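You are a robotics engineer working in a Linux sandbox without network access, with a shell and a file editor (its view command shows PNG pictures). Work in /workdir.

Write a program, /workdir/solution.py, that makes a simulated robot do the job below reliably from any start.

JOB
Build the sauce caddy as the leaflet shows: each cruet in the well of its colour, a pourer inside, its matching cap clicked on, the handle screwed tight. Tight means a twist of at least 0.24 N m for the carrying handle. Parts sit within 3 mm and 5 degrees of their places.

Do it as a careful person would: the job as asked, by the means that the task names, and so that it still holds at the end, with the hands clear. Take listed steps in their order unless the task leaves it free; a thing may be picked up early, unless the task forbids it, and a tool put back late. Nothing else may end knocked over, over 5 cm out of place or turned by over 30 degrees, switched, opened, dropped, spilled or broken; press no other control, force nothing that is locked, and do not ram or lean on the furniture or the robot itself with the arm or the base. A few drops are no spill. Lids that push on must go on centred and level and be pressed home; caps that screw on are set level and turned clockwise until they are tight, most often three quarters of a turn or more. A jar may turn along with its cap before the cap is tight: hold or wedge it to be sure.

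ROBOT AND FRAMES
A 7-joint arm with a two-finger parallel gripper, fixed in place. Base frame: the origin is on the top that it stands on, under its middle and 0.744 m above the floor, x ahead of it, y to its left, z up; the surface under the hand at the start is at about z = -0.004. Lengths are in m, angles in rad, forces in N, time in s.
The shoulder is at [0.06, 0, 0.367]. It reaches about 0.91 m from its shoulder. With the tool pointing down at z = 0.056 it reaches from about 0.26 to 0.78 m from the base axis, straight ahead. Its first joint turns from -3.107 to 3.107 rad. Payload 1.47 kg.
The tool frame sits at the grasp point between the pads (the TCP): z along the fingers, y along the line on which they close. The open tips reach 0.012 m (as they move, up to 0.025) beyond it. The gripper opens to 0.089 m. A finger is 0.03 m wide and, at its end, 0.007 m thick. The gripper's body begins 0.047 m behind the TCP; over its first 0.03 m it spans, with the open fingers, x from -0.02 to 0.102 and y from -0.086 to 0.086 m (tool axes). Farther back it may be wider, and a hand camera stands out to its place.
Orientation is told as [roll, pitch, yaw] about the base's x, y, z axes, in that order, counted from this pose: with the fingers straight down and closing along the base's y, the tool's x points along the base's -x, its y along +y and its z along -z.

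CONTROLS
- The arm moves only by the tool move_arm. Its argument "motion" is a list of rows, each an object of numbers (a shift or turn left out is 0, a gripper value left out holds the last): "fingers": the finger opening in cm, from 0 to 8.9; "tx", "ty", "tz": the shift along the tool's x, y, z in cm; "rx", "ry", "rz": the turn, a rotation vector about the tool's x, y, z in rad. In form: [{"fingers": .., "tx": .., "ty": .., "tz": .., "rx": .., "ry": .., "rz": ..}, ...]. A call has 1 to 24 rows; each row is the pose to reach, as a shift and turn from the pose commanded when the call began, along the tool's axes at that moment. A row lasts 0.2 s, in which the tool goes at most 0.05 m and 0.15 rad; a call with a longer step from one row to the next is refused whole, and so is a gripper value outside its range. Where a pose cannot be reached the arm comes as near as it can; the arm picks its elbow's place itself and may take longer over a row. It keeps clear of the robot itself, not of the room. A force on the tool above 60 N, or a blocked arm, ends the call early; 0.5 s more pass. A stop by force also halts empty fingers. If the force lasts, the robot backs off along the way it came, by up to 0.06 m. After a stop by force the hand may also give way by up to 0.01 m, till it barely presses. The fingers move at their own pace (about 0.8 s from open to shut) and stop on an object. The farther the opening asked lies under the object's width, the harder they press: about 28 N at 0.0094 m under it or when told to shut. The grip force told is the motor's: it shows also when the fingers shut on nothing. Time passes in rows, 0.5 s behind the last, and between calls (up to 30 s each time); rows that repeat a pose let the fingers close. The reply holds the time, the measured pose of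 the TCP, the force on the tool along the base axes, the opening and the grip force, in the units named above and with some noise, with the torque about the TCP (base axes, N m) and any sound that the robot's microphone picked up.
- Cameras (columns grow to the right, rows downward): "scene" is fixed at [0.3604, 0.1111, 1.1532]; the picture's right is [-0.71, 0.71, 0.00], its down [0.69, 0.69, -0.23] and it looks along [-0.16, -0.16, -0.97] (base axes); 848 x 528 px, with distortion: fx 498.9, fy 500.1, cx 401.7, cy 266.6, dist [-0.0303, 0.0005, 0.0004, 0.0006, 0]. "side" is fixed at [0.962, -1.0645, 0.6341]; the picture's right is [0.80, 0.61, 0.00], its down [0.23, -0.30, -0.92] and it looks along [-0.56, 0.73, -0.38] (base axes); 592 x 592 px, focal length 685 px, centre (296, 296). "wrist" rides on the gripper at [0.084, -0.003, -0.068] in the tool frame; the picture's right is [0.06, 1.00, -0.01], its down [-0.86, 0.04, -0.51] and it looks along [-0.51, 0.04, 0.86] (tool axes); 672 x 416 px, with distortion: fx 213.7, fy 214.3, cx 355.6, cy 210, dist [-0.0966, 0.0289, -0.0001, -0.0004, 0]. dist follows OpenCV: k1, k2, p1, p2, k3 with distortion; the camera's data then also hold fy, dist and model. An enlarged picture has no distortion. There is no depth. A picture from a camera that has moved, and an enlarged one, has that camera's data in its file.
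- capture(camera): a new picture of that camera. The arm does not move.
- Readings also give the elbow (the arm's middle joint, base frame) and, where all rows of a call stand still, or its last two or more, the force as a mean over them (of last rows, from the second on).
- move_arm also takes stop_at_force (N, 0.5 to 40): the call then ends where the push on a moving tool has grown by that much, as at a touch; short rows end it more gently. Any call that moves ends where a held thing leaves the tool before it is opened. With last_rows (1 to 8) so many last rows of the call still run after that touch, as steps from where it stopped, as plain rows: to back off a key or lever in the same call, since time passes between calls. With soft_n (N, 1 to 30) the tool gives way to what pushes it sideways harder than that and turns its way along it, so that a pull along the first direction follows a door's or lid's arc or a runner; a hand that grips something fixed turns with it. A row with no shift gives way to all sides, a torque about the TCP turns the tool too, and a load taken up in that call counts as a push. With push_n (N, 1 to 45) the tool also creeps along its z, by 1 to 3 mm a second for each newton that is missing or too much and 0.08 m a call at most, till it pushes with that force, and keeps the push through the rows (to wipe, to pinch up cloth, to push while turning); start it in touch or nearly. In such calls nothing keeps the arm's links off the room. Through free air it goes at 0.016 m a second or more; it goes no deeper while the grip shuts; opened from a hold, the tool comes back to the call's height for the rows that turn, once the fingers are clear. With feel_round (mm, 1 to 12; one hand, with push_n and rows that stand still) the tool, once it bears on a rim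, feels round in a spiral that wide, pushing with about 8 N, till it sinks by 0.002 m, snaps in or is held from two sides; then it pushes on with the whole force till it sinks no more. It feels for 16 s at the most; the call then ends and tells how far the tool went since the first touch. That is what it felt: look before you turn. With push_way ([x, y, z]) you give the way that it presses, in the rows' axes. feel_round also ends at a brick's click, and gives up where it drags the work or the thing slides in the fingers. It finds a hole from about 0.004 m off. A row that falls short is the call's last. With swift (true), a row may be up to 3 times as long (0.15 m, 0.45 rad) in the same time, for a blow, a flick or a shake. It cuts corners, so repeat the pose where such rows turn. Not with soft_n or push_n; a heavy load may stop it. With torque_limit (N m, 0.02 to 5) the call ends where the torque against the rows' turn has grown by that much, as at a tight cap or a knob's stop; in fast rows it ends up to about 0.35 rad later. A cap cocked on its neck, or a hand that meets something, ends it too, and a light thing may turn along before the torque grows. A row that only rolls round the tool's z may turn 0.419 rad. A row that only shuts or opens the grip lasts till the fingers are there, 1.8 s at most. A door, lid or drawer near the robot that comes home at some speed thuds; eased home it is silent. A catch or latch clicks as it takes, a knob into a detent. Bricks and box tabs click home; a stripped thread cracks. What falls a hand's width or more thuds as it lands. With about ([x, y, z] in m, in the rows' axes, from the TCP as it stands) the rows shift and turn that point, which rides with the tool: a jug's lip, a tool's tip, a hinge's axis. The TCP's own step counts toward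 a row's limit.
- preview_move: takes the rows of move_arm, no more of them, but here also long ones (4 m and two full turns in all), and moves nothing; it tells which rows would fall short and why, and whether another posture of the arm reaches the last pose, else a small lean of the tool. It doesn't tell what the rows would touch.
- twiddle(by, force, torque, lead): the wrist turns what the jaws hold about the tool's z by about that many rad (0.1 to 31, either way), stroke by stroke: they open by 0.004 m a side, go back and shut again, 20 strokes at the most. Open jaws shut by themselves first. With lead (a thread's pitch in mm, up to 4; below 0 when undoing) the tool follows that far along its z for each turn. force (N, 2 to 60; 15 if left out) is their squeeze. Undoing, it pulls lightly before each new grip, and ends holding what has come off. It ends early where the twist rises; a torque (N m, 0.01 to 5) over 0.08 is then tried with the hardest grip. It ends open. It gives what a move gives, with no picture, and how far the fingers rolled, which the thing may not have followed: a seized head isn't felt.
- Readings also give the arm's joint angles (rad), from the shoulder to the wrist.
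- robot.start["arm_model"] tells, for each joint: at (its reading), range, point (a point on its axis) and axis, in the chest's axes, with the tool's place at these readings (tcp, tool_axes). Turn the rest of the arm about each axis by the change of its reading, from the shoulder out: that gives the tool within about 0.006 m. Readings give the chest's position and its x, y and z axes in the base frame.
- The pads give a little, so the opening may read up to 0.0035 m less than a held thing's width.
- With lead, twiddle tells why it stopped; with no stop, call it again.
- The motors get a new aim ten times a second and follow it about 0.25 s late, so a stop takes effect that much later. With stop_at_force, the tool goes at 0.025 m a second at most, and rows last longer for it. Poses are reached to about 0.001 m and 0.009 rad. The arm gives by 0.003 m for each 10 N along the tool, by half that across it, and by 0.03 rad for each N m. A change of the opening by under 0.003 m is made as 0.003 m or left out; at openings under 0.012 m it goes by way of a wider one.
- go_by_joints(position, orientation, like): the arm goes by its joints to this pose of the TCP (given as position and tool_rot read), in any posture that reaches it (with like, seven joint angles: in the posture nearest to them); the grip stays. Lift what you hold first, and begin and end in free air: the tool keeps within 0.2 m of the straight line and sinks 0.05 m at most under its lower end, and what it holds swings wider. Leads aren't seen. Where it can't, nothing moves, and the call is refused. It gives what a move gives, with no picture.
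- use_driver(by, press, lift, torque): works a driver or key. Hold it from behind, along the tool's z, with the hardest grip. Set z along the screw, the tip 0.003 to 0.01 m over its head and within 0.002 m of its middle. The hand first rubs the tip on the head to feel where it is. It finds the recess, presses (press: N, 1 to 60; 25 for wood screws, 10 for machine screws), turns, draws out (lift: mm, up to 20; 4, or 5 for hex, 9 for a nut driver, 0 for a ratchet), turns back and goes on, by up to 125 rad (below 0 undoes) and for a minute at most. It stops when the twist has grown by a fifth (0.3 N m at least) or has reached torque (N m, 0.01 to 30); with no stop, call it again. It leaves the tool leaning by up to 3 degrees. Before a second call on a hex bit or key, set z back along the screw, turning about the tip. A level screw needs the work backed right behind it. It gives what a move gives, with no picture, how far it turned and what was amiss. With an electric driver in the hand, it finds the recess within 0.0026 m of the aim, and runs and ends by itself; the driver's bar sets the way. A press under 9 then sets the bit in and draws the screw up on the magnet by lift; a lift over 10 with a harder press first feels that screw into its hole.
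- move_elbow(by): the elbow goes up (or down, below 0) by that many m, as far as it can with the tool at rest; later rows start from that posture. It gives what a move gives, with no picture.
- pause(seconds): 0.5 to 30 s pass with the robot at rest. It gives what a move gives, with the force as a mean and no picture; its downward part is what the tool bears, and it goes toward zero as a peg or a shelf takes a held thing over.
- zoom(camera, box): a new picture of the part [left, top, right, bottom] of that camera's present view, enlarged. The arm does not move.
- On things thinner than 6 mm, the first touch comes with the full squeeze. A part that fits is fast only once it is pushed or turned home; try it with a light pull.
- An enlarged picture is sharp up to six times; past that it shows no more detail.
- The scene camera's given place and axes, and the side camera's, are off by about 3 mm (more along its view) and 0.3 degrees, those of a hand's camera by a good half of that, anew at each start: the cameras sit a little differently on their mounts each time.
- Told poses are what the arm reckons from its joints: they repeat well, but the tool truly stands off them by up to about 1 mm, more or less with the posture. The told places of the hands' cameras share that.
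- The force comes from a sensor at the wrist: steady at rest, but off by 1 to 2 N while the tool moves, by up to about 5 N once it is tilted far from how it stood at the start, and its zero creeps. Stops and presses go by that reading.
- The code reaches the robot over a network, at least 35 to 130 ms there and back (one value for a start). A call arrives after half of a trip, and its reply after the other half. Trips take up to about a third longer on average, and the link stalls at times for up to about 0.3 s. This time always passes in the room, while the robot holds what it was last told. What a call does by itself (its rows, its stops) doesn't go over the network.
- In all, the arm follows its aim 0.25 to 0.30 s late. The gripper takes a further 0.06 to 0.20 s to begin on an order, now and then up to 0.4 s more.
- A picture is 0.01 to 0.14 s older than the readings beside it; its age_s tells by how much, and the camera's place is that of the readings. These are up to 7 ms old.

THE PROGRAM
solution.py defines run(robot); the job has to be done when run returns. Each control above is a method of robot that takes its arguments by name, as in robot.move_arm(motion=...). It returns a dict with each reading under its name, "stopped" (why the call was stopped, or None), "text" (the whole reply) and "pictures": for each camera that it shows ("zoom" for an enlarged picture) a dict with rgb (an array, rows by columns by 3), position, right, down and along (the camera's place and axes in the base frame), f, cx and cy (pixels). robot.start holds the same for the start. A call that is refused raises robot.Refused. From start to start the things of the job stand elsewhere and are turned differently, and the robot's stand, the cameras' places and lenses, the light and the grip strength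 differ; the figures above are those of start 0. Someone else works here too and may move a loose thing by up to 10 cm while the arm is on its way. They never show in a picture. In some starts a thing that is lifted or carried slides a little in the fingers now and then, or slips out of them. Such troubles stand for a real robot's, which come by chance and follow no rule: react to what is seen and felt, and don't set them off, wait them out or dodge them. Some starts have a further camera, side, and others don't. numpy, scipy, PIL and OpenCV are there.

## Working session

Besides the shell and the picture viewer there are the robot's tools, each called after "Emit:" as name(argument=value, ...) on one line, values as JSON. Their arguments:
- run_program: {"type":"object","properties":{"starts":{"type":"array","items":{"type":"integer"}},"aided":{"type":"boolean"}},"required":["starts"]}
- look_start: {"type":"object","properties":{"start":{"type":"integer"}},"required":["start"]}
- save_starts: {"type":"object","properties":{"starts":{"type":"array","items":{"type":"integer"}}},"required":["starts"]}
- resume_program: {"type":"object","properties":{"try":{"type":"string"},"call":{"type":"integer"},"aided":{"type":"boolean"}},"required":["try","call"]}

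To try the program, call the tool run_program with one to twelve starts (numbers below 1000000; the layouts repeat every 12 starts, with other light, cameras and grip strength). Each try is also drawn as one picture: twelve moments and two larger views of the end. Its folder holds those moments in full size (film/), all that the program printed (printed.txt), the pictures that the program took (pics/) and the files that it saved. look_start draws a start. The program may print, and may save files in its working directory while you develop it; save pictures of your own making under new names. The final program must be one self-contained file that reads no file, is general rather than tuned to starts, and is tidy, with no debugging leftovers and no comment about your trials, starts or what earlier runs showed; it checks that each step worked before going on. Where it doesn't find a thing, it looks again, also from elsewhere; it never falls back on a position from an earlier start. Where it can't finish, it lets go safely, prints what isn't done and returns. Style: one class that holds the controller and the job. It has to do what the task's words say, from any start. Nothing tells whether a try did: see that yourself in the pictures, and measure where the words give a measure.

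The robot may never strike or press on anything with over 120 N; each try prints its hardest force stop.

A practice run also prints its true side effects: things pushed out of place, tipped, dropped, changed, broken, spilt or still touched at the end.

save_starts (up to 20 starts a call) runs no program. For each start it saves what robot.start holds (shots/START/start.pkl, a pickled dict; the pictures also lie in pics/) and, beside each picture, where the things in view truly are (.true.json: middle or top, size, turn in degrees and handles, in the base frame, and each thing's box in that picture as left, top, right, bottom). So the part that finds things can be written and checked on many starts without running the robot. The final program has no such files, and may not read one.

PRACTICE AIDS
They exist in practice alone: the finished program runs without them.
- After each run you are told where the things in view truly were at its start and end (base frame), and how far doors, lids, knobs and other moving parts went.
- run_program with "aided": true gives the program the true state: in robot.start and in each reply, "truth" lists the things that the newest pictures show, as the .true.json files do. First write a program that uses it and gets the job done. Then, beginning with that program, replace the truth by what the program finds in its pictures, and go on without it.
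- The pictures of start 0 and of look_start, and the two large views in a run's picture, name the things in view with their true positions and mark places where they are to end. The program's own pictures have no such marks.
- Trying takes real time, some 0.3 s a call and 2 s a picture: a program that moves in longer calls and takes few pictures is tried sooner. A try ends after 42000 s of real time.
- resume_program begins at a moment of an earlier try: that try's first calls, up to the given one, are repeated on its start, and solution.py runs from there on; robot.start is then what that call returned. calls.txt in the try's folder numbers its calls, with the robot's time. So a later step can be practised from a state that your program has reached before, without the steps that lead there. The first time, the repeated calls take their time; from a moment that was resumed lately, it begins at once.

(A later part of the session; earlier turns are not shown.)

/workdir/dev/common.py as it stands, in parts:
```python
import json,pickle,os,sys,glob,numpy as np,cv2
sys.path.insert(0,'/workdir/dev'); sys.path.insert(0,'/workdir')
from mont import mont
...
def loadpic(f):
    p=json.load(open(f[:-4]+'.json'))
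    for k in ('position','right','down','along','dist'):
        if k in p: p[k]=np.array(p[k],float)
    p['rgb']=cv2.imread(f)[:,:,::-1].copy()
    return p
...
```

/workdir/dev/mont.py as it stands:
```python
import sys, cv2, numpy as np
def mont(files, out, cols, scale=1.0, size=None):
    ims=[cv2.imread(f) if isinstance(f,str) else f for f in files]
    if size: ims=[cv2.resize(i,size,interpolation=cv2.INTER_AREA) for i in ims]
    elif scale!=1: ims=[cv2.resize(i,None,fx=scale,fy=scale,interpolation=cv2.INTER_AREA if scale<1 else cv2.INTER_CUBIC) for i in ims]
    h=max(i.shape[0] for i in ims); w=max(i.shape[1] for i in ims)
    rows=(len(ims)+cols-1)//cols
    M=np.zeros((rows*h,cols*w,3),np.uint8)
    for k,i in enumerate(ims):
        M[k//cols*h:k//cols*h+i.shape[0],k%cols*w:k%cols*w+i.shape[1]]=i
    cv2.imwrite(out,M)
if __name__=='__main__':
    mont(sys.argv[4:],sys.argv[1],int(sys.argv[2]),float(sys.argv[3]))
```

View /tmp/a.png

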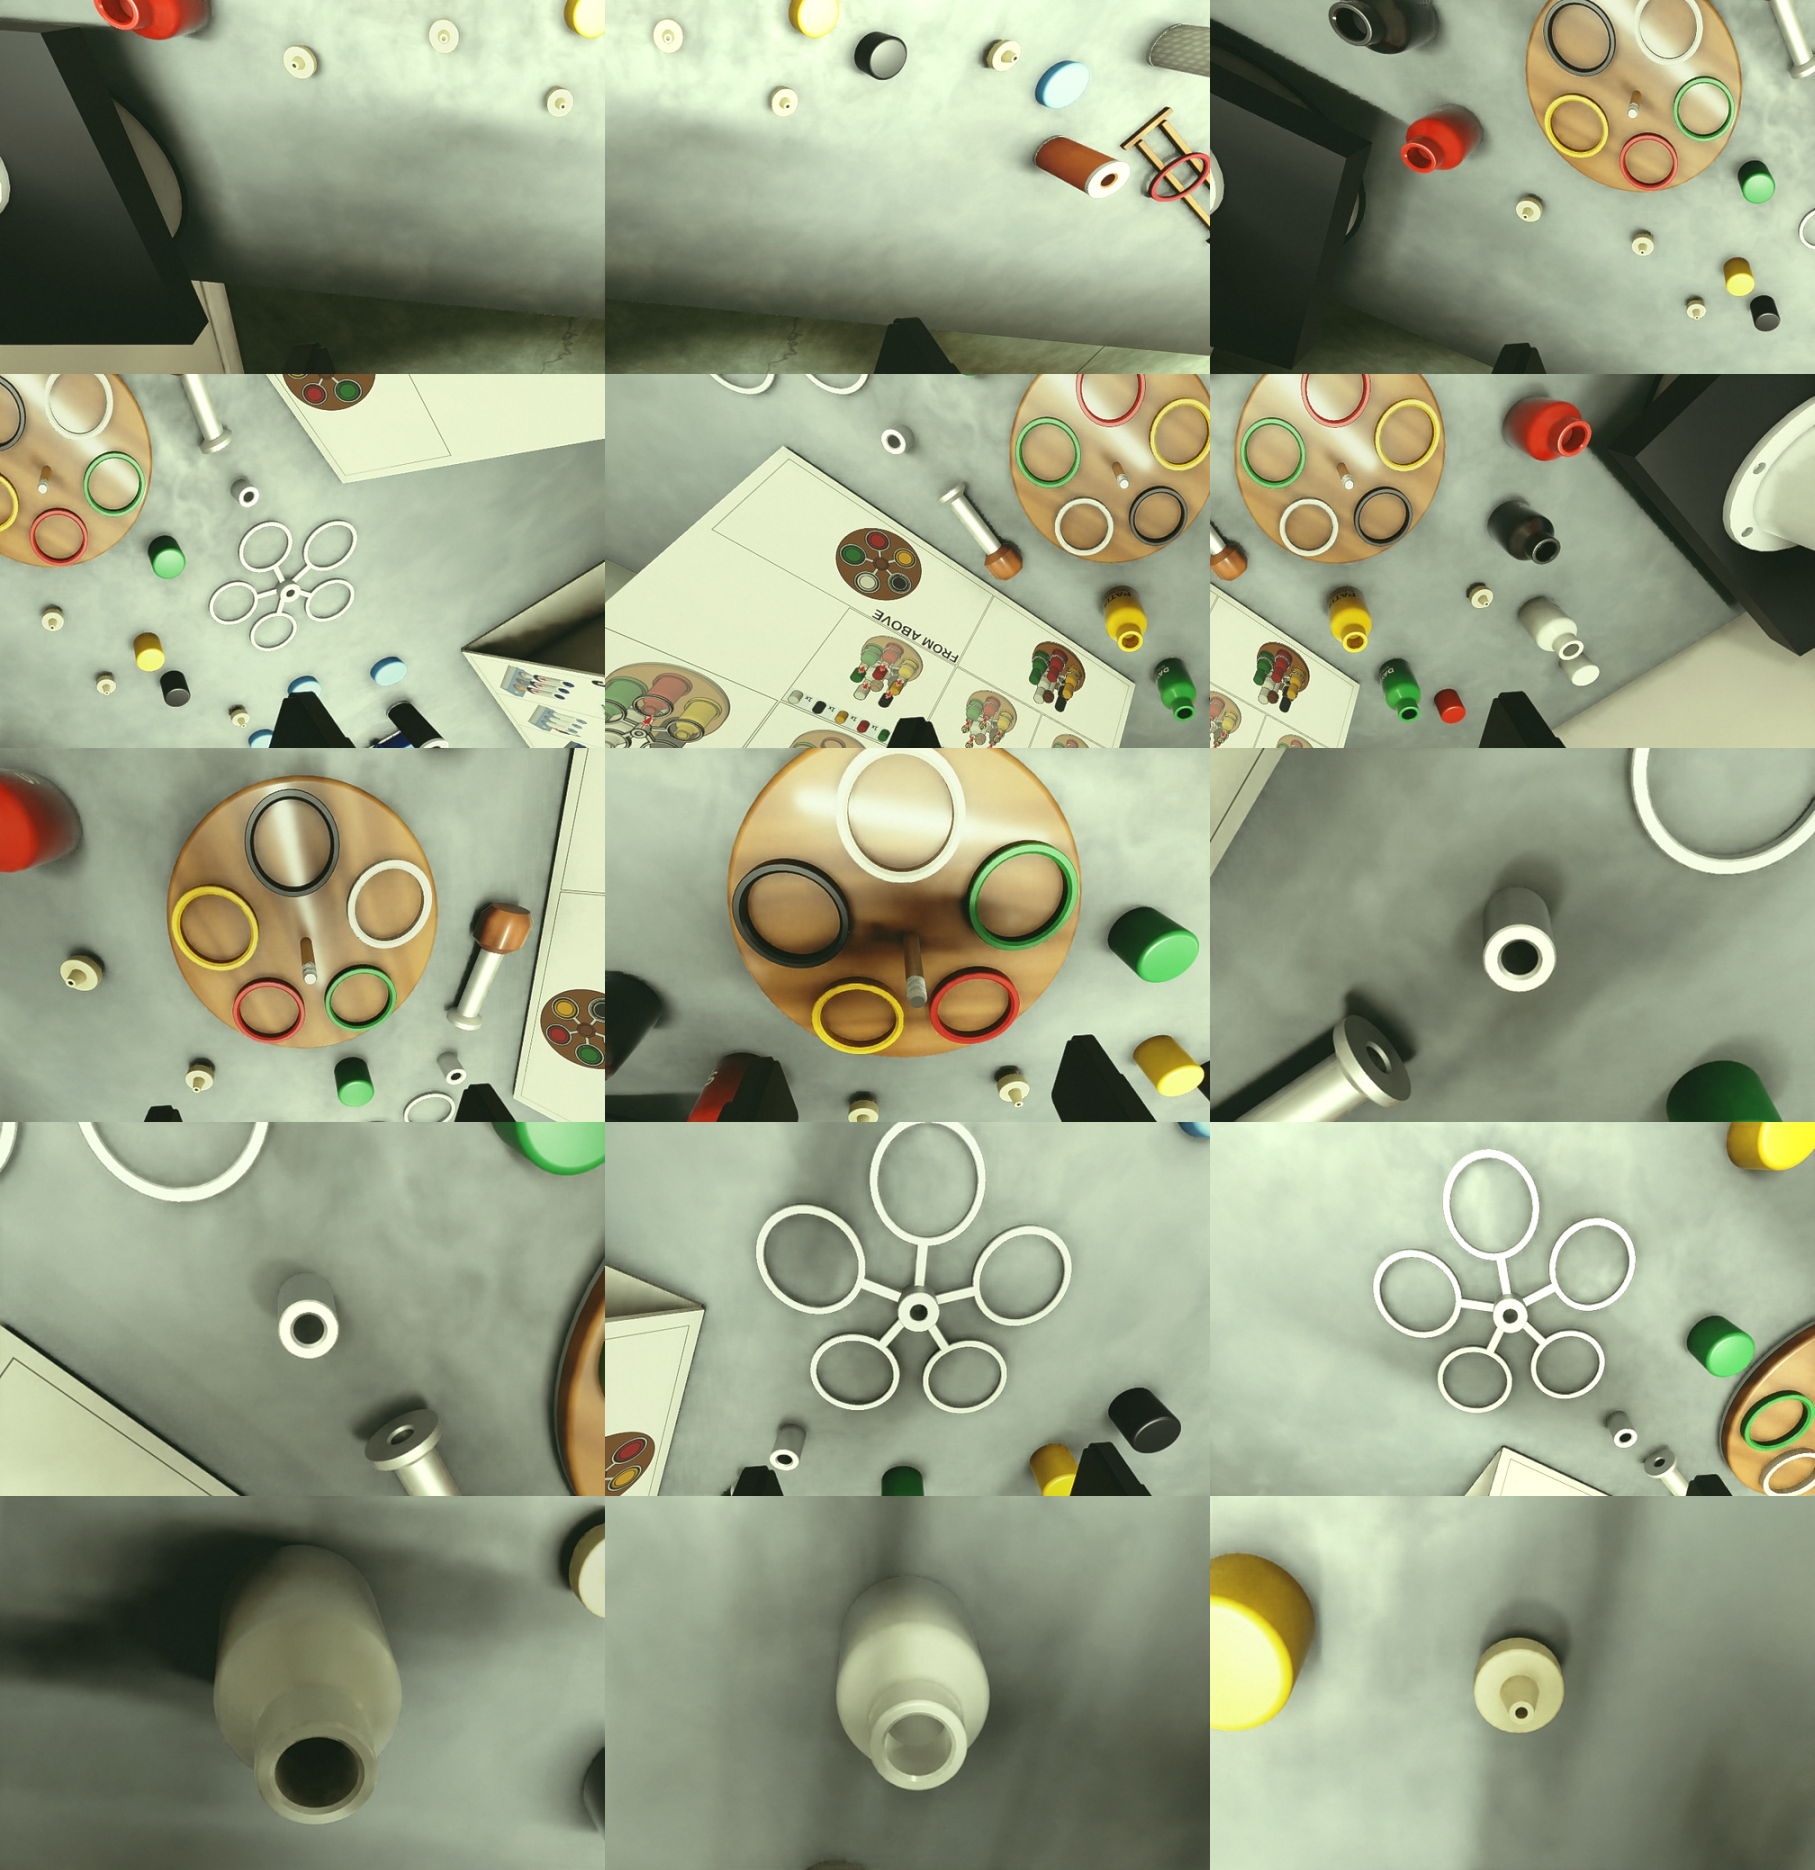

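```bash
cd /workdir; mkdir -p src
cat > src/10_head.py <<'E'
"""Builds the sauce caddy: sleeve, cruets, guard, handle, pourers and caps, in the leaflet's order.

Every part is a set of turned solids whose edges are fitted to enlarged pictures of the wrist
camera. Poses are 4 x 4 matrices in the base frame; a part's origin is the middle of its foot.
"""
import re
from types import SimpleNamespace

import cv2
import numpy as np
from scipy import ndimage
from scipy.optimize import linear_sum_assignment
from scipy.spatial.transform import Rotation

COLOURS = ("green", "red", "yellow", "black", "white")
FIFTH = 2 * np.pi / 5

# The kit's proportions in mm; its true size is measured. A solid has an outer wall and a bore,
# both as (radius, height) from the foot up, and the circles that show as edges (rims).
WELL_CIRCLE = 60.0
WELLS = [(WELL_CIRCLE * np.cos(k * FIFTH), WELL_CIRCLE * np.sin(k * FIFTH)) for k in range(5)]
SHAPES = {
    "base": [dict(wall=[(90, 0), (90, 11), (89, 12)], rims=[(89.7, 11.3)]),
             dict(wall=[(4, 12), (4, 72.5), (2.8, 74)], rims=[(2.8, 74)])]
            + [dict(at=at, wall=[(25.5, 12), (25.5, 19)], bore=[(21.8, 12), (21.8, 18), (22.8, 19)],
                    rims=[(25.5, 12), (25.5, 19), (21.8, 12), (21.8, 18)]) for at in WELLS],
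    "guard": [dict(wall=[(11, 0), (11, 16)], bore=[(4.5, 0), (4.5, 16)], rims=[(11, 16), (4.5, 16)])]
             + [dict(at=at, wall=[(26, 0), (26, 4)], bore=[(22.2, 0), (22.2, 4)],
                     rims=[(26, 4), (22.2, 4), (26, 0), (22.2, 0)]) for at in WELLS],
    "sleeve": [dict(wall=[(9, 0), (9, 26)], bore=[(4.6, 0), (4.6, 25), (5.7, 26)],
                    rims=[(9, 0), (9, 26), (4.6, 25)])],
    "cruet": [dict(wall=[(21, 0), (21, 50), (19.5, 54), (12, 63), (12, 76)],
                   bore=[(8, 20), (8, 74.8), (9.2, 76)], rims=[(21, 1), (12, 76), (8, 74.8)])],
    "pourer": [dict(wall=[(7.6, 0), (7.6, 11), (11.5, 11), (11.5, 18), (4.6, 18), (3, 29)],
                    rims=[(7.6, 1), (11.5, 11), (11.5, 18), (3, 29), (1.5, 29)])],
    "cap": [dict(wall=[(16, 0), (16, 32), (15, 33)], rims=[(16, 0), (15.6, 32.6)])],
    "handle": [dict(wall=[(13, 0), (13, 4), (8, 9), (8, 62), (12, 62), (17, 70), (17, 82), (12, 90)],
                    rims=[(13, 0), (13, 4), (12, 62), (12, 90)])],
}

SHOULDER = np.array([0.06, 0.0])
FINGERS_DOWN = np.diag([-1.0, 1.0, -1.0])
UP = np.array([0.0, 0.0, 1.0])


class CaddyBuilder:
    """The arm's controller, its eyes and the job."""

    # ------------------------------------------------------------------ geometry

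    @staticmethod
    def frame(shift=(0, 0, 0), turn=(0, 0, 0)):
        pose = np.eye(4)
        pose[:3, :3] = cv2.Rodrigues(np.array(turn, float))[0]
        pose[:3, 3] = shift
        return pose

    @staticmethod
    def apply(pose, points):
        return np.asarray(points) @ pose[:3, :3].T + pose[:3, 3]

    @staticmethod
    def wrap(angle, period=2 * np.pi):
        return (angle + period / 2) % period - period / 2

E
cat > src/30_vision.py <<'E'
    # ------------------------------------------------------------------ pictures

    def view_of(self, picture, on_wrist=True):
        """A picture with its camera and its colour gradients."""
        told = np.eye(4)
        told[:3] = np.column_stack([picture[key] for key in ("right", "down", "along", "position")])
        rgb = np.asarray(picture["rgb"], np.float32)
        slopes = self.slopes(rgb)
        return SimpleNamespace(
            rgb=rgb, slopes=slopes, told=told, on_wrist=on_wrist, tool=self.tool, gap=self.gap,
            grain=max(0.3, float(np.median(np.linalg.norm(slopes[0][::3, ::3], axis=2)))),
            focal=np.array([picture["f"], picture.get("fy", picture["f"])]),
            centre=np.array([picture["cx"], picture["cy"]]) - 0.5,
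            dist=picture.get("dist"), size=np.array(rgb.shape[1::-1]))

    @staticmethod
    def slopes(rgb):
        smooth = cv2.GaussianBlur(rgb, (0, 0), 0.7)
        return [cv2.Scharr(smooth, cv2.CV_32F, dx, 1 - dx, scale=1 / 32) for dx in (1, 0)]

    @staticmethod
    def sample(image, pixels):
        """The image's values at a (rows, columns, 2) array of pixel places."""
        return cv2.remap(image, pixels.astype(np.float32), None, cv2.INTER_LINEAR,
                         borderMode=cv2.BORDER_REPLICATE)

    def camera(self, view):
        return view.told @ self.mount_fix if view.on_wrist else view.told

    def project(self, view, points, camera=None):
        camera = self.camera(view) if camera is None else camera
        local = (points - camera[:3, 3]) @ camera[:3, :3]
        flat = local[..., :2] / np.maximum(local[..., 2:], 1e-3)
        if view.dist is not None:
            r2 = np.minimum((flat ** 2).sum(-1, keepdims=True), 4.0)
            flat = flat * (1 + r2 * (view.dist[0] + r2 * view.dist[1]))
        return flat * view.focal + view.centre

    def in_sight(self, view, points):
        """Which points lie inside the picture and are not hidden by the hand."""
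        pixels = self.project(view, points)
        seen = ((pixels > 3) & (pixels < view.size - 4)).all(-1)
        if view.on_wrist:
            to_tool = np.linalg.inv(view.tool)
            eye = self.apply(to_tool, self.camera(view)[:3, 3])
            rays = self.apply(to_tool, points) - eye + 1e-9
            for low, high in self.hand_boxes(view.gap)[:HAND_BOXES_IN_VIEW]:
                a, b = (low - 0.001 - eye) / rays, (high + 0.001 - eye) / rays
                enter, leave = np.minimum(a, b).max(-1), np.maximum(a, b).min(-1)
                seen &= ~((enter < leave) & (enter < 1) & (leave > 0))
        return seen

    # ------------------------------------------------------------------ edge models

    @staticmethod
    def solid_edges(solid, eye, pitch):
        """Points and directions along a solid's rims and its outline as seen from the eye (mm)."""
        origin = np.array([*solid.get("at", (0, 0)), 0.0])
        eye = eye - origin
        points, ways = [], []
        for radius, height in solid["rims"]:
            angle = np.linspace(0, 2 * np.pi, max(12, int(2 * np.pi * radius / pitch)), endpoint=False)
            cos, sin = np.cos(angle), np.sin(angle)
            points.append(np.column_stack([radius * cos, radius * sin, np.full_like(cos, height)]))
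            ways.append(np.column_stack([-sin, cos, 0 * cos]))
        for (r0, z0), (r1, z1) in zip(solid["wall"], solid["wall"][1:]):
            if z1 - z0 < 2:
                continue
            grazing = (r0 + (r1 - r0) / (z1 - z0) * (eye[2] - z0)) / (np.hypot(*eye[:2]) + 1e-6)
            if abs(grazing) < 1:
                count = int(np.ceil((z1 - z0) * np.hypot(*eye[:2]) / np.linalg.norm(eye) / pitch))
                share = (np.arange(count)[:, None] + 0.5) / count
                for angle in np.arctan2(eye[1], eye[0]) + np.array([-1, 1]) * np.arccos(grazing):
                    a, b = (np.array([r * np.cos(angle), r * np.sin(angle), z]) for r, z in ((r0, z0), (r1, z1)))
                    points.append(a + share * (b - a))
                    ways.append(np.tile((b - a) / np.linalg.norm(b - a), (count, 1)))
        return np.vstack(points) + origin, np.vstack(ways)

    @staticmethod
    def hidden_by(kind, points, eye, skin=-0.15):
        """Which points a part hides from the eye; both in its own frame (mm)."""
        rays = eye - points
        rays /= np.linalg.norm(rays, axis=1, keepdims=True)
        steps = np.r_[0.8, 1.5, 2.5, np.arange(4, 30, 2.0), np.arange(30, 170, 4.0)]
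        path = (points[:, None] + rays[:, None] * steps[:, None]).reshape(-1, 3)
        inside = np.zeros(len(path), bool)
        for solid in SHAPES[kind]:
            wall, (x, y) = np.array(solid["wall"]), solid.get("at", (0, 0))
            near = np.flatnonzero((path[:, 2] > wall[0, 1] - skin) & (path[:, 2] < wall[-1, 1] + skin))
            radius, height = np.hypot(path[near, 0] - x, path[near, 1] - y), path[near, 2]
            solid_there = radius < np.interp(height, wall[:, 1], wall[:, 0]) + skin
            if "bore" in solid:
                bore = np.array(solid["bore"])
                solid_there &= radius > np.interp(height, bore[:, 1], bore[:, 0], -1, -1) - skin
            inside[near[solid_there]] = True
        return inside.reshape(len(points), len(steps)).any(1)

    def edges_seen(self, view, part, others=(), whole=False):
        """The edge points of a part that the view can show, with their directions (part's frame, m)."""
        unit = self.scale * 1e-3
        lens = self.camera(view)[:3, 3]
        eye = self.apply(np.linalg.inv(part.pose), lens) / unit
        pitch = max(2.5 * np.linalg.norm(eye) / view.focal[0], 3.0 if len(SHAPES[part.kind]) > 1 else 0.7)
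        points, ways = map(np.vstack, zip(*(self.solid_edges(s, eye, pitch) for s in SHAPES[part.kind])))
        keep = ~self.hidden_by(part.kind, points, eye)
        points, ways = points[keep] * unit, ways[keep]
        if whole:
            return points, ways, 1.0
        world = self.apply(part.pose, points)
        keep = self.in_sight(view, world)
        for other in others:
            if other is not part and np.linalg.norm((other.pose - part.pose)[:2, 3]) < 0.13:
                inverse = np.linalg.inv(other.pose)
                keep[keep] = ~self.hidden_by(other.kind, self.apply(inverse, world[keep]) / unit,
                                             self.apply(inverse, lens) / unit, skin=0.3)
        return points[keep], ways[keep], keep.mean()

    def match_edges(self, view, points, ways, reach):
        """Looks across each model edge, up to reach (m), for the picture's edge.

        Gives the pixels, the normals, the offsets along them (pixels) and how plain each edge is (0 to 1).
        """
        pixels = self.project(view, points)
        along = self.project(view, points + 1e-4 * ways) - pixels
        along /= np.linalg.norm(along, axis=1, keepdims=True) + 1e-12
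        normals = along[:, ::-1] * [1, -1]
        span = max(1.5, reach * self.pixels_per_metre(view, points.mean(0)))
        steps = np.arange(-np.ceil(span) - 3, np.ceil(span) + 4)
        probes = pixels[:, None] + normals[:, None] * steps[:, None]
        gx, gy = (sum(self.sample(slope, probes + k * along[:, None]) for k in (-1.5, 0, 1.5)) / 3
                  for slope in view.slopes)
        across, lengthwise = (np.linalg.norm(gx * way[:, None, :1] + gy * way[:, None, 1:], axis=2)
                              for way in (normals, along))
        before, middle, after = across[:, 2:-4], across[:, 3:-3], across[:, 4:-2]
        rise = middle - np.minimum(across[:, :-6], across[:, 6:])
        plain = np.clip(rise / view.grain - 0.7, 0, None)
        plain = plain / (plain + 1.5)
        plain *= (middle >= before) & (middle > after) & (lengthwise[:, 3:-3] < 0.5 * middle)
        merit = plain * middle ** 0.25 * np.exp(-(steps[3:-3] / span) ** 2)
        pick = np.arange(len(points)), merit.argmax(1)
        bend = np.minimum(before[pick] - 2 * middle[pick] + after[pick], -1e-6)
        offsets = steps[3:-3][pick[1]] + np.clip(0.5 * (before[pick] - after[pick]) / bend, -0.5, 0.5)
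        return pixels, normals, offsets, plain[pick]

    def pixels_per_metre(self, view, point):
        camera = self.camera(view)
        return view.focal[0] / max(0.02, (point - camera[:3, 3]) @ camera[:3, 2])

    def adjust(self, sightings, place, slack, reaches):
        """Robust least squares of model edges against picture edges.

        sightings are (view, points, directions); place(values, view, points) gives those points in the
        base frame as the view's camera would have them; slack is each value's expected spread.
        """
        slack = np.asarray(slack, float)
        values = np.zeros(len(slack))
        for reach in reaches:
            normal, pull = np.eye(len(slack)), -values / slack
            for view, points, ways in sightings:
                world = place(values, view, points)
                pixels, normals, offsets, plain = self.match_edges(
                    view, world, (place(values, view, points + 1e-3 * ways) - world) * 1e3, reach)
                slope = np.column_stack([
                    ((self.project(view, place(values + nudge, view, points)) - pixels) * normals).sum(1) * 100
                    for nudge in np.diag(slack / 100)])
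                spread = max(0.6, 0.4 * reach * self.pixels_per_metre(view, world.mean(0)))
                weight = plain / (1 + (offsets / spread) ** 2) ** 2 / (3 * spread) ** 2
                normal += slope.T @ (slope * weight[:, None])
                pull += slope.T @ (weight * offsets)
            values = values + np.linalg.solve(normal, pull) * slack
        return values

E
cat > dev/measure.py <<'E'
import sys; sys.path.insert(0,'/workdir/dev')
from common import *
src=open('/workdir/src/10_head.py').read()+open('/workdir/src/30_vision.py').read()+'''
    def hand_boxes(self,gap):
        h=gap/2
        return [(np.array([-.015,h,-.04]),np.array([.015,h+.013,.013])),(np.array([-.015,-h-.013,-.04]),np.array([.015,-h,.013]))]
HAND_BOXES_IN_VIEW=2
'''
exec(src)
np.set_printoptions(precision=2,suppress=True,linewidth=200)
def load(run):
    tr,D=pickle.load(open(f'/workdir/runs/{run}/data.pkl','rb'))
    b=CaddyBuilder.__new__(CaddyBuilder); b.mount_fix=np.eye(4); V=[]
    for d in D:
        b.tool=d['tool']; b.gap=d['gap']; v=b.view_of(dict(d,rgb=cv2.imdecode(d['rgb'],1))); v.tag=d['tag']; V.append(v)
    b.scale=tr[0]['size'][0]/.18
    return b,tr,V
def overlay(b,v,parts,z=2,crop=None):
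    im=cv2.resize(v.rgb[:,:,::-1].astype(np.uint8),None,fx=z,fy=z,interpolation=cv2.INTER_CUBIC); U=[]
    for p in parts:
        P,W,_=b.edges_seen(v,p,parts)
        uv=(b.project(v,b.apply(p.pose,P))+.5)*z-.5; U.append(uv)
        for u in uv: cv2.circle(im,(int(u[0]*16),int(u[1]*16)),12,(255,0,255),-1,cv2.LINE_AA,4)
    if crop:
        c=np.vstack(U); c=((c.min(0)+c.max(0))/2); im=cv2.getRectSubPix(im,crop,(float(c[0]),float(c[1])))
    return im
def calib(b,tr,V):
    t=tr[0]; cal=[v for v in V if v.tag=='cal']; best=None
    for yaw in np.radians(np.arange(0,72,2)):
        p=SimpleNamespace(kind='base',pose=b.frame([*t['centre'][:2],t['foot_top_z'][0]],[0,0,yaw]))
        P,W,_=b.edges_seen(cal[0],p); _,_,o,pl=b.match_edges(cal[0],b.apply(p.pose,P),W@p.pose[:3,:3].T,.002)
        if best is None or pl.mean()>best[0]: best=(pl.mean(),p,yaw)
    p=best[1]
    for reaches in ([.005,.004,.003,.002,.002],[.0015,.001,.001,.0007,.0007]):
        S=[(v,*b.edges_seen(v,p)[:2]) for v in cal]
        def place(x,v,P):
            C=b.camera(v)
            return b.apply(C@np.linalg.inv(C@b.frame(x[5:8],x[8:11]))@p.pose@b.frame(x[:3],[0,0,x[3]]),P*(1+x[4]))
        x=b.adjust(S,place,[.005]*3+[.05,.02]+[.002]*3+[.004]*3,reaches)
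        p.pose=p.pose@b.frame(x[:3],[0,0,x[3]]); b.scale*=1+x[4]; b.mount_fix=b.mount_fix@b.frame(x[5:8],x[8:11])
    return p
RUNS=['008_start%d'%s for s in (3,16,29,31,32,10,35,500005)]
def rimfit(b,views,p,free_pitch=False):
    out=[]; u=b.scale*1e-3
    for si,s in enumerate(SHAPES[p.kind][:3 if p.kind=='base' else 2]):
        ats=np.array(WELLS) if 'at' in s else np.zeros((1,2))
        def loc(P):
            k=np.linalg.norm(P[:,None,:2]/u-ats,axis=2).argmin(1); d=P[:,:2]/u-ats[k]; return ats[k],d,np.linalg.norm(d,axis=1)
        for r,z in s['rims']:
            S=[]
            for v in views:
                P,W,_=b.edges_seen(v,p); m=(abs(loc(P)[2]-r)<.01)&(abs(P[:,2]/u-z)<.01)
                if m.sum()>4: S.append((v,P[m],W[m]))
            def place(x,v,P):
                a,d,n=loc(P); return b.apply(p.pose,P+u*np.c_[d/n[:,None]*x[0]+a/60*x[2],np.full(len(P),x[1])])
            x=b.adjust(S,place,[2,2,2],[.0015,.001,.0007,.0005,.0005]); out.append([r+x[0],z+x[1]]+([60+x[2]] if 'at' in s else []))
    return np.concatenate(out)
if __name__=='__main__':
  for run in RUNS:
    b,tr,V=load(run); s0=b.scale; p=calib(b,tr,V); t=tr[0]
    print(run,'%.4f %.4f'%(s0,b.scale),(p.pose[:3,3]-[*t['centre'][:2],t['foot_top_z'][0]])*1e3,round((np.degrees(np.arctan2(p.pose[1,0],p.pose[0,0]))-t['yaw'])%72,1),b.mount_fix[:3,3]*1e3,cv2.Rodrigues(b.mount_fix[:3,:3])[0].ravel()*1e3,round(V[0].grain,2))
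    cal=[v for v in V if v.tag=='cal']
    print('   ',rimfit(b,cal,p))
  mont([overlay(b,cal[i],[p],2.5,(900,900)) for i in (1,3)],'/tmp/a.png',2)
E
time python3 dev/measure.py
```

```text
008_start3 1.0667 1.0677 [ 0.48 -0.    1.52] 18.1 [-0.59  0.51 -0.62] [ 4.26  0.96 -0.95] 1.0
    [89.5  12.42  2.72 73.29 25.52 12.6  59.74 25.44 19.11 60.09 21.85 12.62 59.74 21.73 18.35 59.77]
008_start16 1.0389 1.0445 [-0.16  0.03 -1.05] 17.1 [ 0.32 -0.22 -0.95] [ 4.23 -1.87 -0.22] 1.13
    [89.63 11.48  2.97 74.81 25.39 11.72 60.1  25.45 18.9  59.95 21.83 12.54 59.78 21.81 17.78 59.95]
008_start29 0.9611 0.9609 [-0.18 -0.16  0.28] 17.3 [-0.79 -0.63  0.02] [ 0.82 -1.59  0.42] 1.31
    [89.57 11.5   2.83 74.01 25.58 12.46 60.14 25.51 19.03 59.92 21.87 12.34 60.05 21.93 17.95 59.96]
008_start31 1.0056 1.0043 [-0.21  0.36  1.24] 17.9 [-0.69 -0.12 -0.02] [0.53 0.57 0.59] 1.01
    [89.68 12.08  2.83 73.73 25.46 12.53 59.86 25.5  18.92 59.92 21.85 12.51 59.78 21.78 18.01 60.01]
008_start32 0.9444 0.9472 [ 0.29 -0.04  0.13] 17.1 [-0.43 -0.79 -0.68] [ 0.44  0.79 -0.34] 0.83
    [89.78 11.33  2.93 74.64 25.42 12.52 59.71 25.43 19.05 59.93 21.85 12.62 59.83 21.8  17.96 59.71]
008_start10 0.9389 0.9401 [ 0.26 -0.02 -0.35] 18.7 [-0.95 -0.97  0.5 ] [2.14 0.66 1.53] 1.31
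    [89.68 11.36  2.49 74.53 25.51 12.45 59.92 25.44 19.21 59.89 21.8  12.49 60.04 21.9  18.13 59.97]
008_start35 0.9278 0.9358 [-0.02 -0.04  0.53] 18.0 [ 0.21  0.17 -2.13] [ 2.19  0.61 -0.78] 1.43
    [89.74 11.7   2.89 74.61 25.43 12.86 59.61 25.39 19.25 59.84 21.74 12.62 59.95 21.67 18.06 59.66]
008_start500005 1.0833 1.0853 [0.24 0.07 0.69] 17.9 [ 0.09  0.27 -0.95] [ 3.59 -2.09  0.43] 0.71
    [89.73 11.41  2.76 74.17 25.48 12.9  59.73 25.52 18.98 60.07 21.84 12.65 59.93 21.76 18.37 59.77]
real	0m7.900s
user	0m7.602s
sys	0m0.484s
```

View /tmp/a.png

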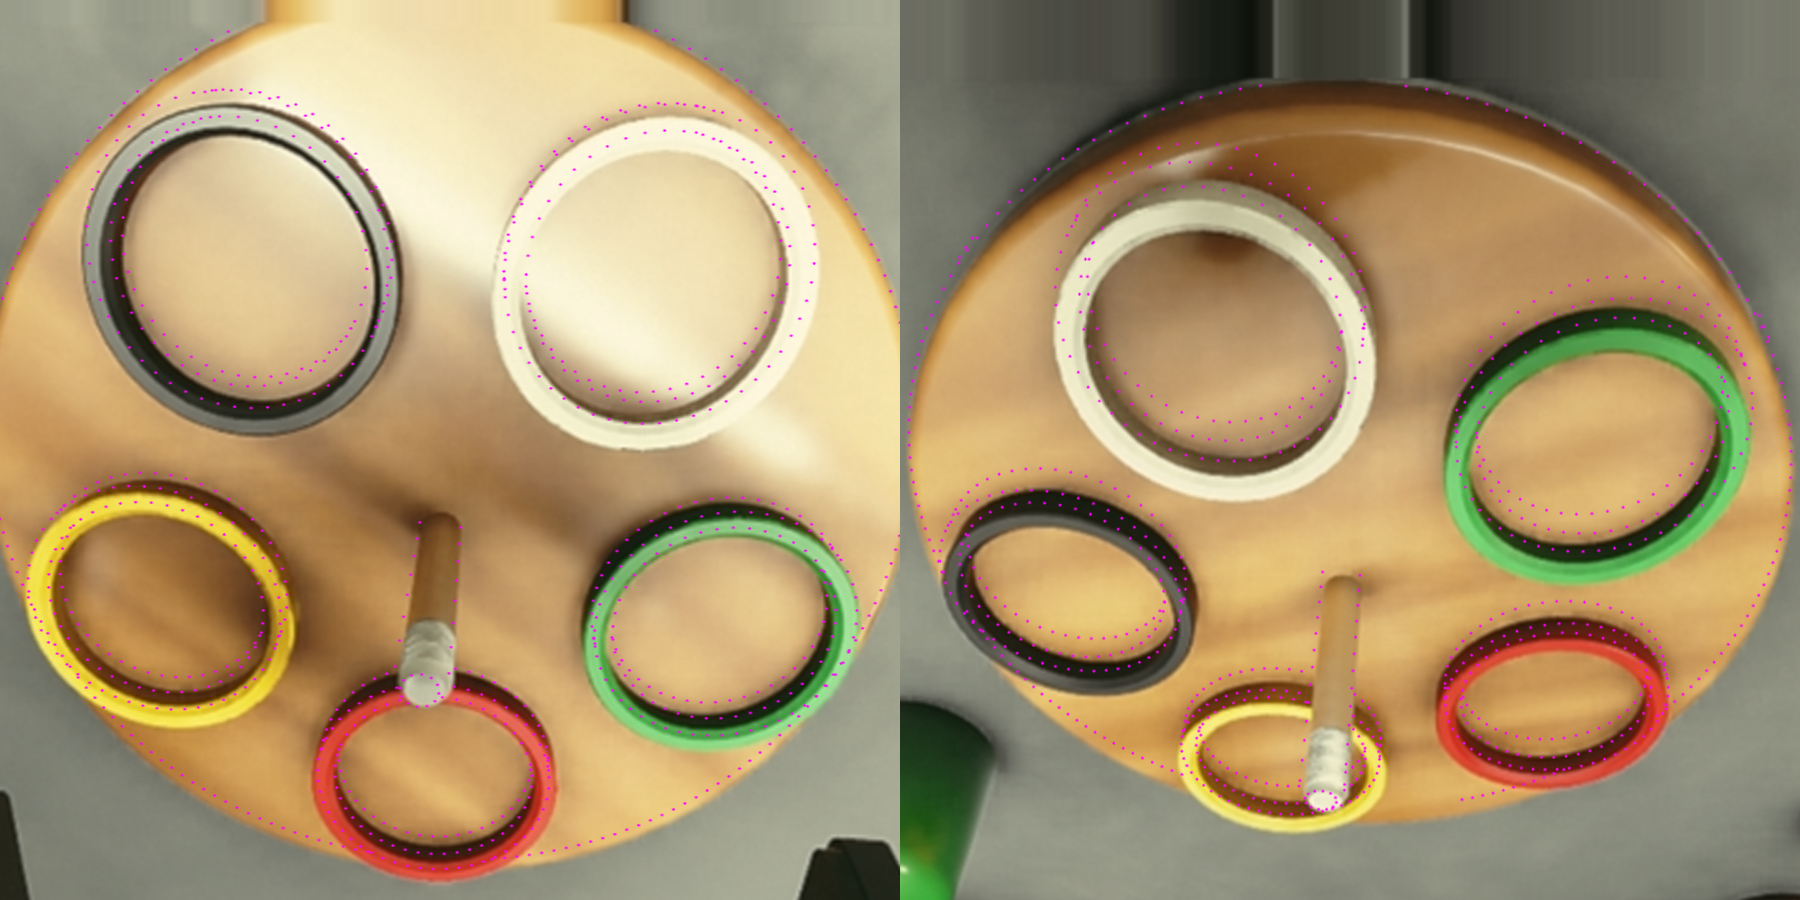

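```bash
cd /workdir; cat > /tmp/t.py <<'E'
import sys; sys.path.insert(0,'/workdir/dev')
from measure import *
def setbase(h,rh=7):
    SHAPES['base']=[dict(wall=[(90, 0), (90, h-2), (88, h)], rims=[(89.5, h-1)]),dict(wall=[(4, h), (4, 72.5), (2.8, 74)], rims=[(2.8, 74)])]+[dict(at=at, wall=[(25.5, h), (25.5, h+rh)], bore=[(21.8, h), (21.8, h+rh-1), (22.8, h+rh)],rims=[(25.5, h), (25.5, h+rh), (21.8, h), (21.8, h+rh-1)]) for at in WELLS]
setbase(18)
for run in RUNS:
    b,tr,V=load(run); s0=b.scale; p=calib(b,tr,V); t=tr[0]
    print(run[9:],'%.4f %.4f'%(s0,b.scale),(p.pose[:3,3]-[*t['centre'][:2],t['foot_top_z'][0]])*1e3,round((np.degrees(np.arctan2(p.pose[1,0],p.pose[0,0]))-t['yaw'])%72,1),b.mount_fix[:3,3]*1e3,cv2.Rodrigues(b.mount_fix[:3,:3])[0].ravel()*1e3)
    cal=[v for v in V if v.tag=='cal']
    print('   ',rimfit(b,cal,p))
mont([overlay(b,cal[i],[p],2.,(750,750)) for i in (1,3)],'/tmp/a.png',2)
E
python3 /tmp/t.py
```

```text
3 1.0667 1.0637 [ 0.42 -0.07  0.59] 18.0 [ 0.1   0.49 -1.26] [ 1.28 -4.65 -0.73]
    [89.51 17.06  2.9  74.52 25.39 17.46 59.74 25.47 25.35 59.8  22.04 17.4  59.6  21.9  23.88 59.46]
16 1.0389 1.0268 [-0.33  0.19  0.17] 17.2 [-0.07  1.04  0.54] [ 7.73 -0.6   0.74]
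    [89.2  17.73  2.93 74.48 25.39 17.6  59.81 25.57 24.97 60.03 21.8  18.15 59.56 21.83 24.27 59.57]
29 0.9611 0.9564 [-0.07  0.07  0.69] 17.3 [-0.96 -0.1  -0.39] [ 0.64 -1.02 -2.11]
    [89.27 17.42  2.56 73.98 25.52 17.95 59.93 25.5  24.97 59.96 21.92 18.08 60.11 21.87 24.31 60.05]
31 1.0056 0.9956 [-0.34  0.39  0.14] 18.1 [0.06 0.88 1.32] [ 4.76 -3.6  -3.32]
    [89.44 17.32  2.82 74.28 25.47 17.99 59.88 25.46 25.22 60.01 21.92 17.77 59.74 21.91 23.93 59.7 ]
32 0.9444 0.9345 [0.61 0.19 0.92] 17.6 [-0.43  0.32  1.01] [ 4.47 -0.52 -0.93]
    [89.6  17.06  2.96 75.41 25.24 17.5  59.84 25.49 25.27 59.93 22.06 17.65 59.42 22.02 23.82 59.45]
10 0.9389 0.9318 [0.1  0.12 0.34] 18.8 [-0.66 -0.53  0.73] [ 2.95 -0.93 -0.26]
    [89.2  17.64  2.72 74.38 25.42 18.48 59.75 25.48 24.92 60.04 21.69 18.7  60.03 21.79 24.4  59.83]
35 0.9278 0.9240 [-0.43 -0.17  0.15] 18.0 [-0.22  0.1   0.72] [4.23 2.16 2.54]
    [89.63 16.96  2.94 75.4  25.23 17.04 59.59 25.48 25.44 59.89 21.93 17.88 59.32 22.   24.01 59.42]
500005 1.0833 1.0682 [-0.32  0.25  0.6 ] 18.2 [ 0.07  0.85 -0.06] [ 4.19 -3.03 -3.  ]
    [89.45 17.16  2.87 73.96 25.5  17.87 59.73 25.61 24.94 59.99 21.82 18.03 59.65 21.9  24.11 59.58]
```

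View /tmp/a.png

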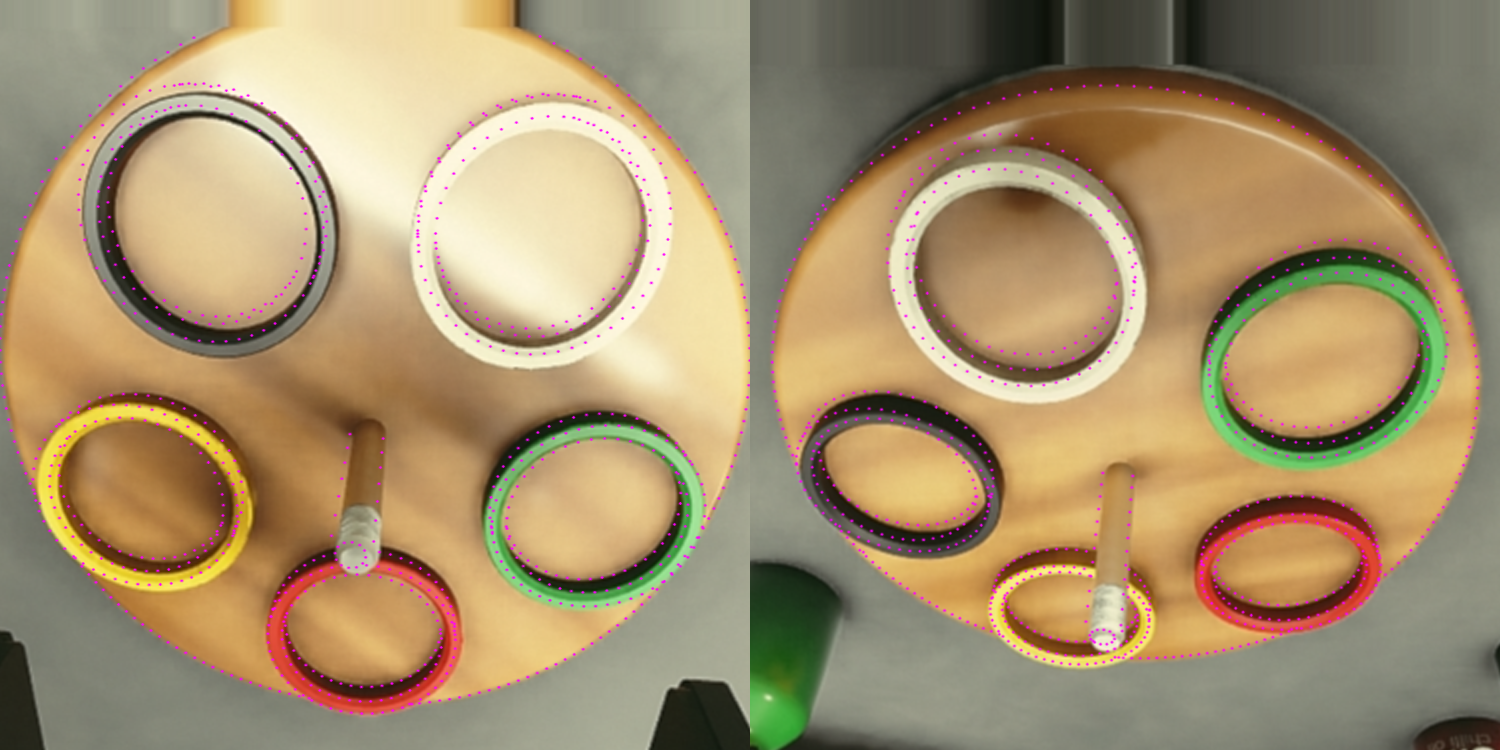

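```bash
cd /workdir; cat > dev/sweep.py <<'E'
import sys; sys.path.insert(0,'/workdir/dev')
from measure import *
def sweep(b,views,poses,rs,zs):
    a=np.linspace(0,2*np.pi,72,endpoint=False); u=b.scale*1e-3; out=0
    R,Z,A=np.meshgrid(rs,zs,a,indexing='ij'); P=np.stack([R*np.cos(A),R*np.sin(A),Z],-1)*u; W=np.stack([-np.sin(A),np.cos(A),0*A],-1)
    for v in views:
      for T in poses:
        uv=b.project(v,b.apply(T,P)); t=b.project(v,b.apply(T,P+1e-4*W))-uv; t/=np.linalg.norm(t,axis=-1,keepdims=True)
        uv=uv.reshape(-1,72,2); t=t.reshape(-1,72,2)
        gx,gy=[b.sample(s,uv) for s in v.slopes]
        e=np.clip(np.linalg.norm(gx*t[...,1:]-gy*t[...,:1],axis=2)-2*np.linalg.norm(gx*t[...,:1]+gy*t[...,1:],axis=2),0,None)
        out=out+np.sqrt(e).mean(1).reshape(len(rs),len(zs))
    return out/len(views)/len(poses)
def peaks(M,rs,zs,n=6):
    m=(M==ndimage.maximum_filter(M,7)); i,j=np.nonzero(m); o=np.argsort(-M[i,j])[:n]
    return ' '.join('(%.1f,%.1f:%.1f)'%(rs[i[k]],zs[j[k]],M[i[k],j[k]]) for k in o)
if __name__=='__main__':
  for run in RUNS[:4]:
    b,tr,V=load(run); t=tr[0]; T=b.frame([*t['centre'][:2],t['foot_top_z'][0]],[0,0,np.radians(t['yaw']+18)]); cal=[v for v in V if v.tag=='cal']
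    rs=np.arange(18,30,.25); zs=np.arange(8,32,.5)
    res=[(sweep(b,cal,[T@b.frame([w[0]/60*pc*b.scale*1e-3,w[1]/60*pc*b.scale*1e-3,0]) for w in WELLS],rs,zs),pc) for pc in (54,55,56,57,58,59,60)]
    M,pc=max(res,key=lambda r:r[0].max()); print(run,pc,peaks(M,rs,zs,4),[round(float(r[0].max()),1) for r in res])
    rs=np.arange(80,95,.25); zs=np.arange(-2,25,.5); print(peaks(sweep(b,cal,[T],rs,zs),rs,zs,4))
E
python3 dev/sweep.py
```

```text
008_start3 58 (22.0,25.0:4.5) (24.0,22.5:4.1) (22.2,19.5:4.0) (25.8,26.5:4.0) [3.9, 4.0, 4.1, 4.5, 4.5, 4.2, 3.9]
(87.5,19.0:3.5) (80.0,24.5:1.3) (80.2,18.0:1.1) (94.8,24.0:0.4)
008_start16 57 (21.5,27.5:4.6) (25.5,29.0:4.4) (23.5,25.0:4.1) (22.2,21.0:3.8) [3.9, 4.1, 4.6, 4.6, 4.1, 4.0, 3.6]
(86.5,21.5:3.3) (82.5,15.5:1.1) (81.5,17.0:1.1) (80.0,8.0:0.8)
008_start29 56 (23.5,27.0:3.3) [3.0, 3.2, 3.3, 3.2, 3.2, 3.1, 2.9]
(84.8,17.5:2.2) (88.8,21.0:1.9) (89.0,14.0:1.7)
008_start31 58 (23.8,24.0:4.0) (24.5,18.5:3.8) [3.3, 3.5, 3.7, 3.9, 4.0, 4.0, 3.8]
(88.2,19.0:3.0) (80.8,17.5:1.0)
```

```bash
cd /workdir; cat > /tmp/t.py <<'E'
import sys; sys.path.insert(0,'/workdir/dev')
from sweep import *
for run in RUNS[:2]+RUNS[-1:]:
    b,tr,V=load(run)
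    out=[]
    for i in range(0,12,2):
        a,c=V[i],V[i+1]; d=a.centre-c.centre
        A=a.rgb.mean(2); C=cv2.warpAffine(c.rgb.mean(2),np.float32([[1,0,d[0]],[0,1,d[1]]]),(672,416)); x0=int(d[0])+2
        out.append(np.round(cv2.phaseCorrelate(A[:,x0:].copy(),C[:,x0:].copy(),cv2.createHanningWindow((672-x0,416),cv2.CV_32F))[0],1))
    print(run,a.focal,c.focal,*out)
    t=tr[0]; T=b.frame([*t['centre'][:2],t['foot_top_z'][0]],[0,0,np.radians(t['yaw']+18)])
    rs=np.arange(18,30,.25); zs=np.arange(8,32,.5)
    for i,v in enumerate(V[:18]):
        if not b.in_sight(v,T[None,:3,3])[0]: continue
        res=[(sweep(b,[v],[T@b.frame([w[0]/60*pc*b.scale*1e-3,w[1]/60*pc*b.scale*1e-3,0]) for w in WELLS],rs,zs),pc) for pc in (55,56,57,58,59,60,61)]
        M,pc=max(res,key=lambda r:r[0].max()); print(i,v.tag,pc,peaks(M,rs,zs,3))
E
python3 /tmp/t.py
```

```text
008_start3 [458.7 458.7] [459.4 459.4] [ 0.1 -0.3] [ 0.1 -0.4] [0.8 0.9] [0.2 0.5] [ 0.1 -0.2] [ 0.1 -0.2]
0 survey 58 (26.2,26.5:5.6) (21.8,25.0:5.3) (24.0,22.0:5.3)
1 survey 58 (26.0,27.0:6.1) (23.8,23.0:5.9) (21.8,26.0:5.8)
4 survey 58 (22.5,24.5:5.5) (23.2,12.5:5.5) (21.8,16.5:5.4)
5 survey 59 (23.5,14.5:4.2) (24.2,19.5:4.1) (24.5,11.0:4.1)
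6 survey 58 (22.2,24.5:5.5) (22.8,17.0:5.1) (26.2,27.5:5.1)
7 survey 57 (22.2,29.5:5.6) (23.0,21.5:5.1) (26.0,30.0:5.1)
10 survey 58 (24.2,22.0:6.2) (26.0,25.5:6.1) (26.5,19.0:5.7)
11 survey 58 (26.2,26.0:4.2) (24.2,22.0:4.2) (26.8,19.0:3.9)
12 cal 59 (24.0,21.5:5.1) (24.5,15.5:4.5) (21.5,28.0:4.2)
13 cal 56 (23.5,30.5:4.2) (21.5,20.5:3.9) (25.8,27.0:3.7)
14 cal 59 (22.8,15.5:5.7) (23.0,20.0:5.4) (24.8,8.0:4.8)
15 cal 57 (26.2,26.0:5.1) (21.8,25.0:4.9) (24.2,28.0:4.3)
16 cal 57 (22.0,27.5:5.1) (26.0,28.5:4.7) (22.2,20.5:4.6)
17 cal 57 (22.2,26.5:4.6) (26.0,27.5:4.5) (21.5,20.5:4.0)
008_start16 [456.9 456.9] [456.9 456.9] [0.5 0.1] [0.6 0.1] [0.6 0.1] [0.5 0.1] [0.7 0.1] [0.7 0. ]
0 survey 58 (26.2,26.5:5.4) (21.8,25.0:5.0) (23.8,22.0:5.0)
1 survey 58 (26.0,26.5:6.4) (21.8,25.5:6.1) (23.8,22.5:6.0)
4 survey 56 (21.0,29.5:5.8) (23.2,29.5:5.6) (24.0,22.0:5.3)
5 survey 56 (21.0,30.0:5.5) (23.5,29.5:5.4) (24.2,22.5:5.1)
6 survey 57 (21.5,31.5:5.7) (21.8,27.5:5.7) (22.8,23.0:5.4)
7 survey 57 (21.8,27.5:5.9) (22.0,30.0:5.9) (22.8,23.0:5.5)
10 survey 58 (24.0,23.5:6.6) (26.0,27.5:6.1) (21.8,20.0:6.1)
11 survey 58 (24.0,24.0:5.9) (21.8,20.5:5.5) (26.2,20.5:5.4)
12 cal 57 (21.2,28.5:5.9) (25.8,30.0:5.8) (22.5,31.0:5.2)
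13 cal 56 (25.2,30.5:5.2) (21.2,29.0:5.1) (21.0,23.5:4.2)
14 cal 59 (24.5,19.5:4.5) (23.5,8.0:4.2) (24.0,11.5:4.1)
15 cal 57 (25.8,29.0:5.4) (21.5,27.5:5.2) (23.5,25.5:4.1)
16 cal 56 (21.8,30.5:5.4) (22.5,25.0:5.1) (25.8,31.5:4.7)
17 cal 57 (22.0,27.0:4.9) (26.0,28.0:4.7) (22.8,31.5:4.0)
008_start500005 [460.4 460.4] [457.9 457.9] [-0.2  0.1] [ 0.  -0.1] [-0.1  0.5] [-0.   0.5] [-0.1  0.4] [0.1 0.4]
0 survey 56 (24.5,22.5:3.3) (26.2,26.5:3.2) (21.8,26.0:3.2)
1 survey 58 (23.8,23.5:5.6) (25.5,20.5:5.3) (24.0,17.0:5.2)
4 survey 59 (24.5,19.0:5.2) (23.2,14.5:5.0) (24.2,11.0:4.8)
5 survey 59 (24.5,19.0:3.7) (23.2,14.5:3.6) (24.2,11.0:3.5)
6 survey 55 (23.5,25.5:3.7) (21.8,19.5:3.0) (25.5,29.5:2.7)
7 survey 56 (20.8,29.5:5.7) (23.2,27.5:5.7) (26.5,31.5:4.6)
10 survey 60 (24.0,19.5:5.7) (24.2,14.5:4.6)
12 cal 58 (21.8,24.5:5.3) (23.0,17.0:5.0) (25.5,18.0:5.0)
13 cal 57 (22.0,25.5:4.7) (22.0,19.5:4.6) (25.8,27.0:4.1)
14 cal 60 (23.5,9.0:5.1) (23.2,15.5:4.8) (25.5,16.5:4.3)
15 cal 57 (22.0,26.5:4.6) (25.8,27.5:4.3) (24.0,29.5:4.1)
16 cal 56 (22.5,24.5:5.0) (23.5,20.5:4.6) (21.5,29.0:4.6)
17 cal 58 (24.0,23.0:4.5) (24.2,17.0:4.1) (22.8,29.0:3.7)
```

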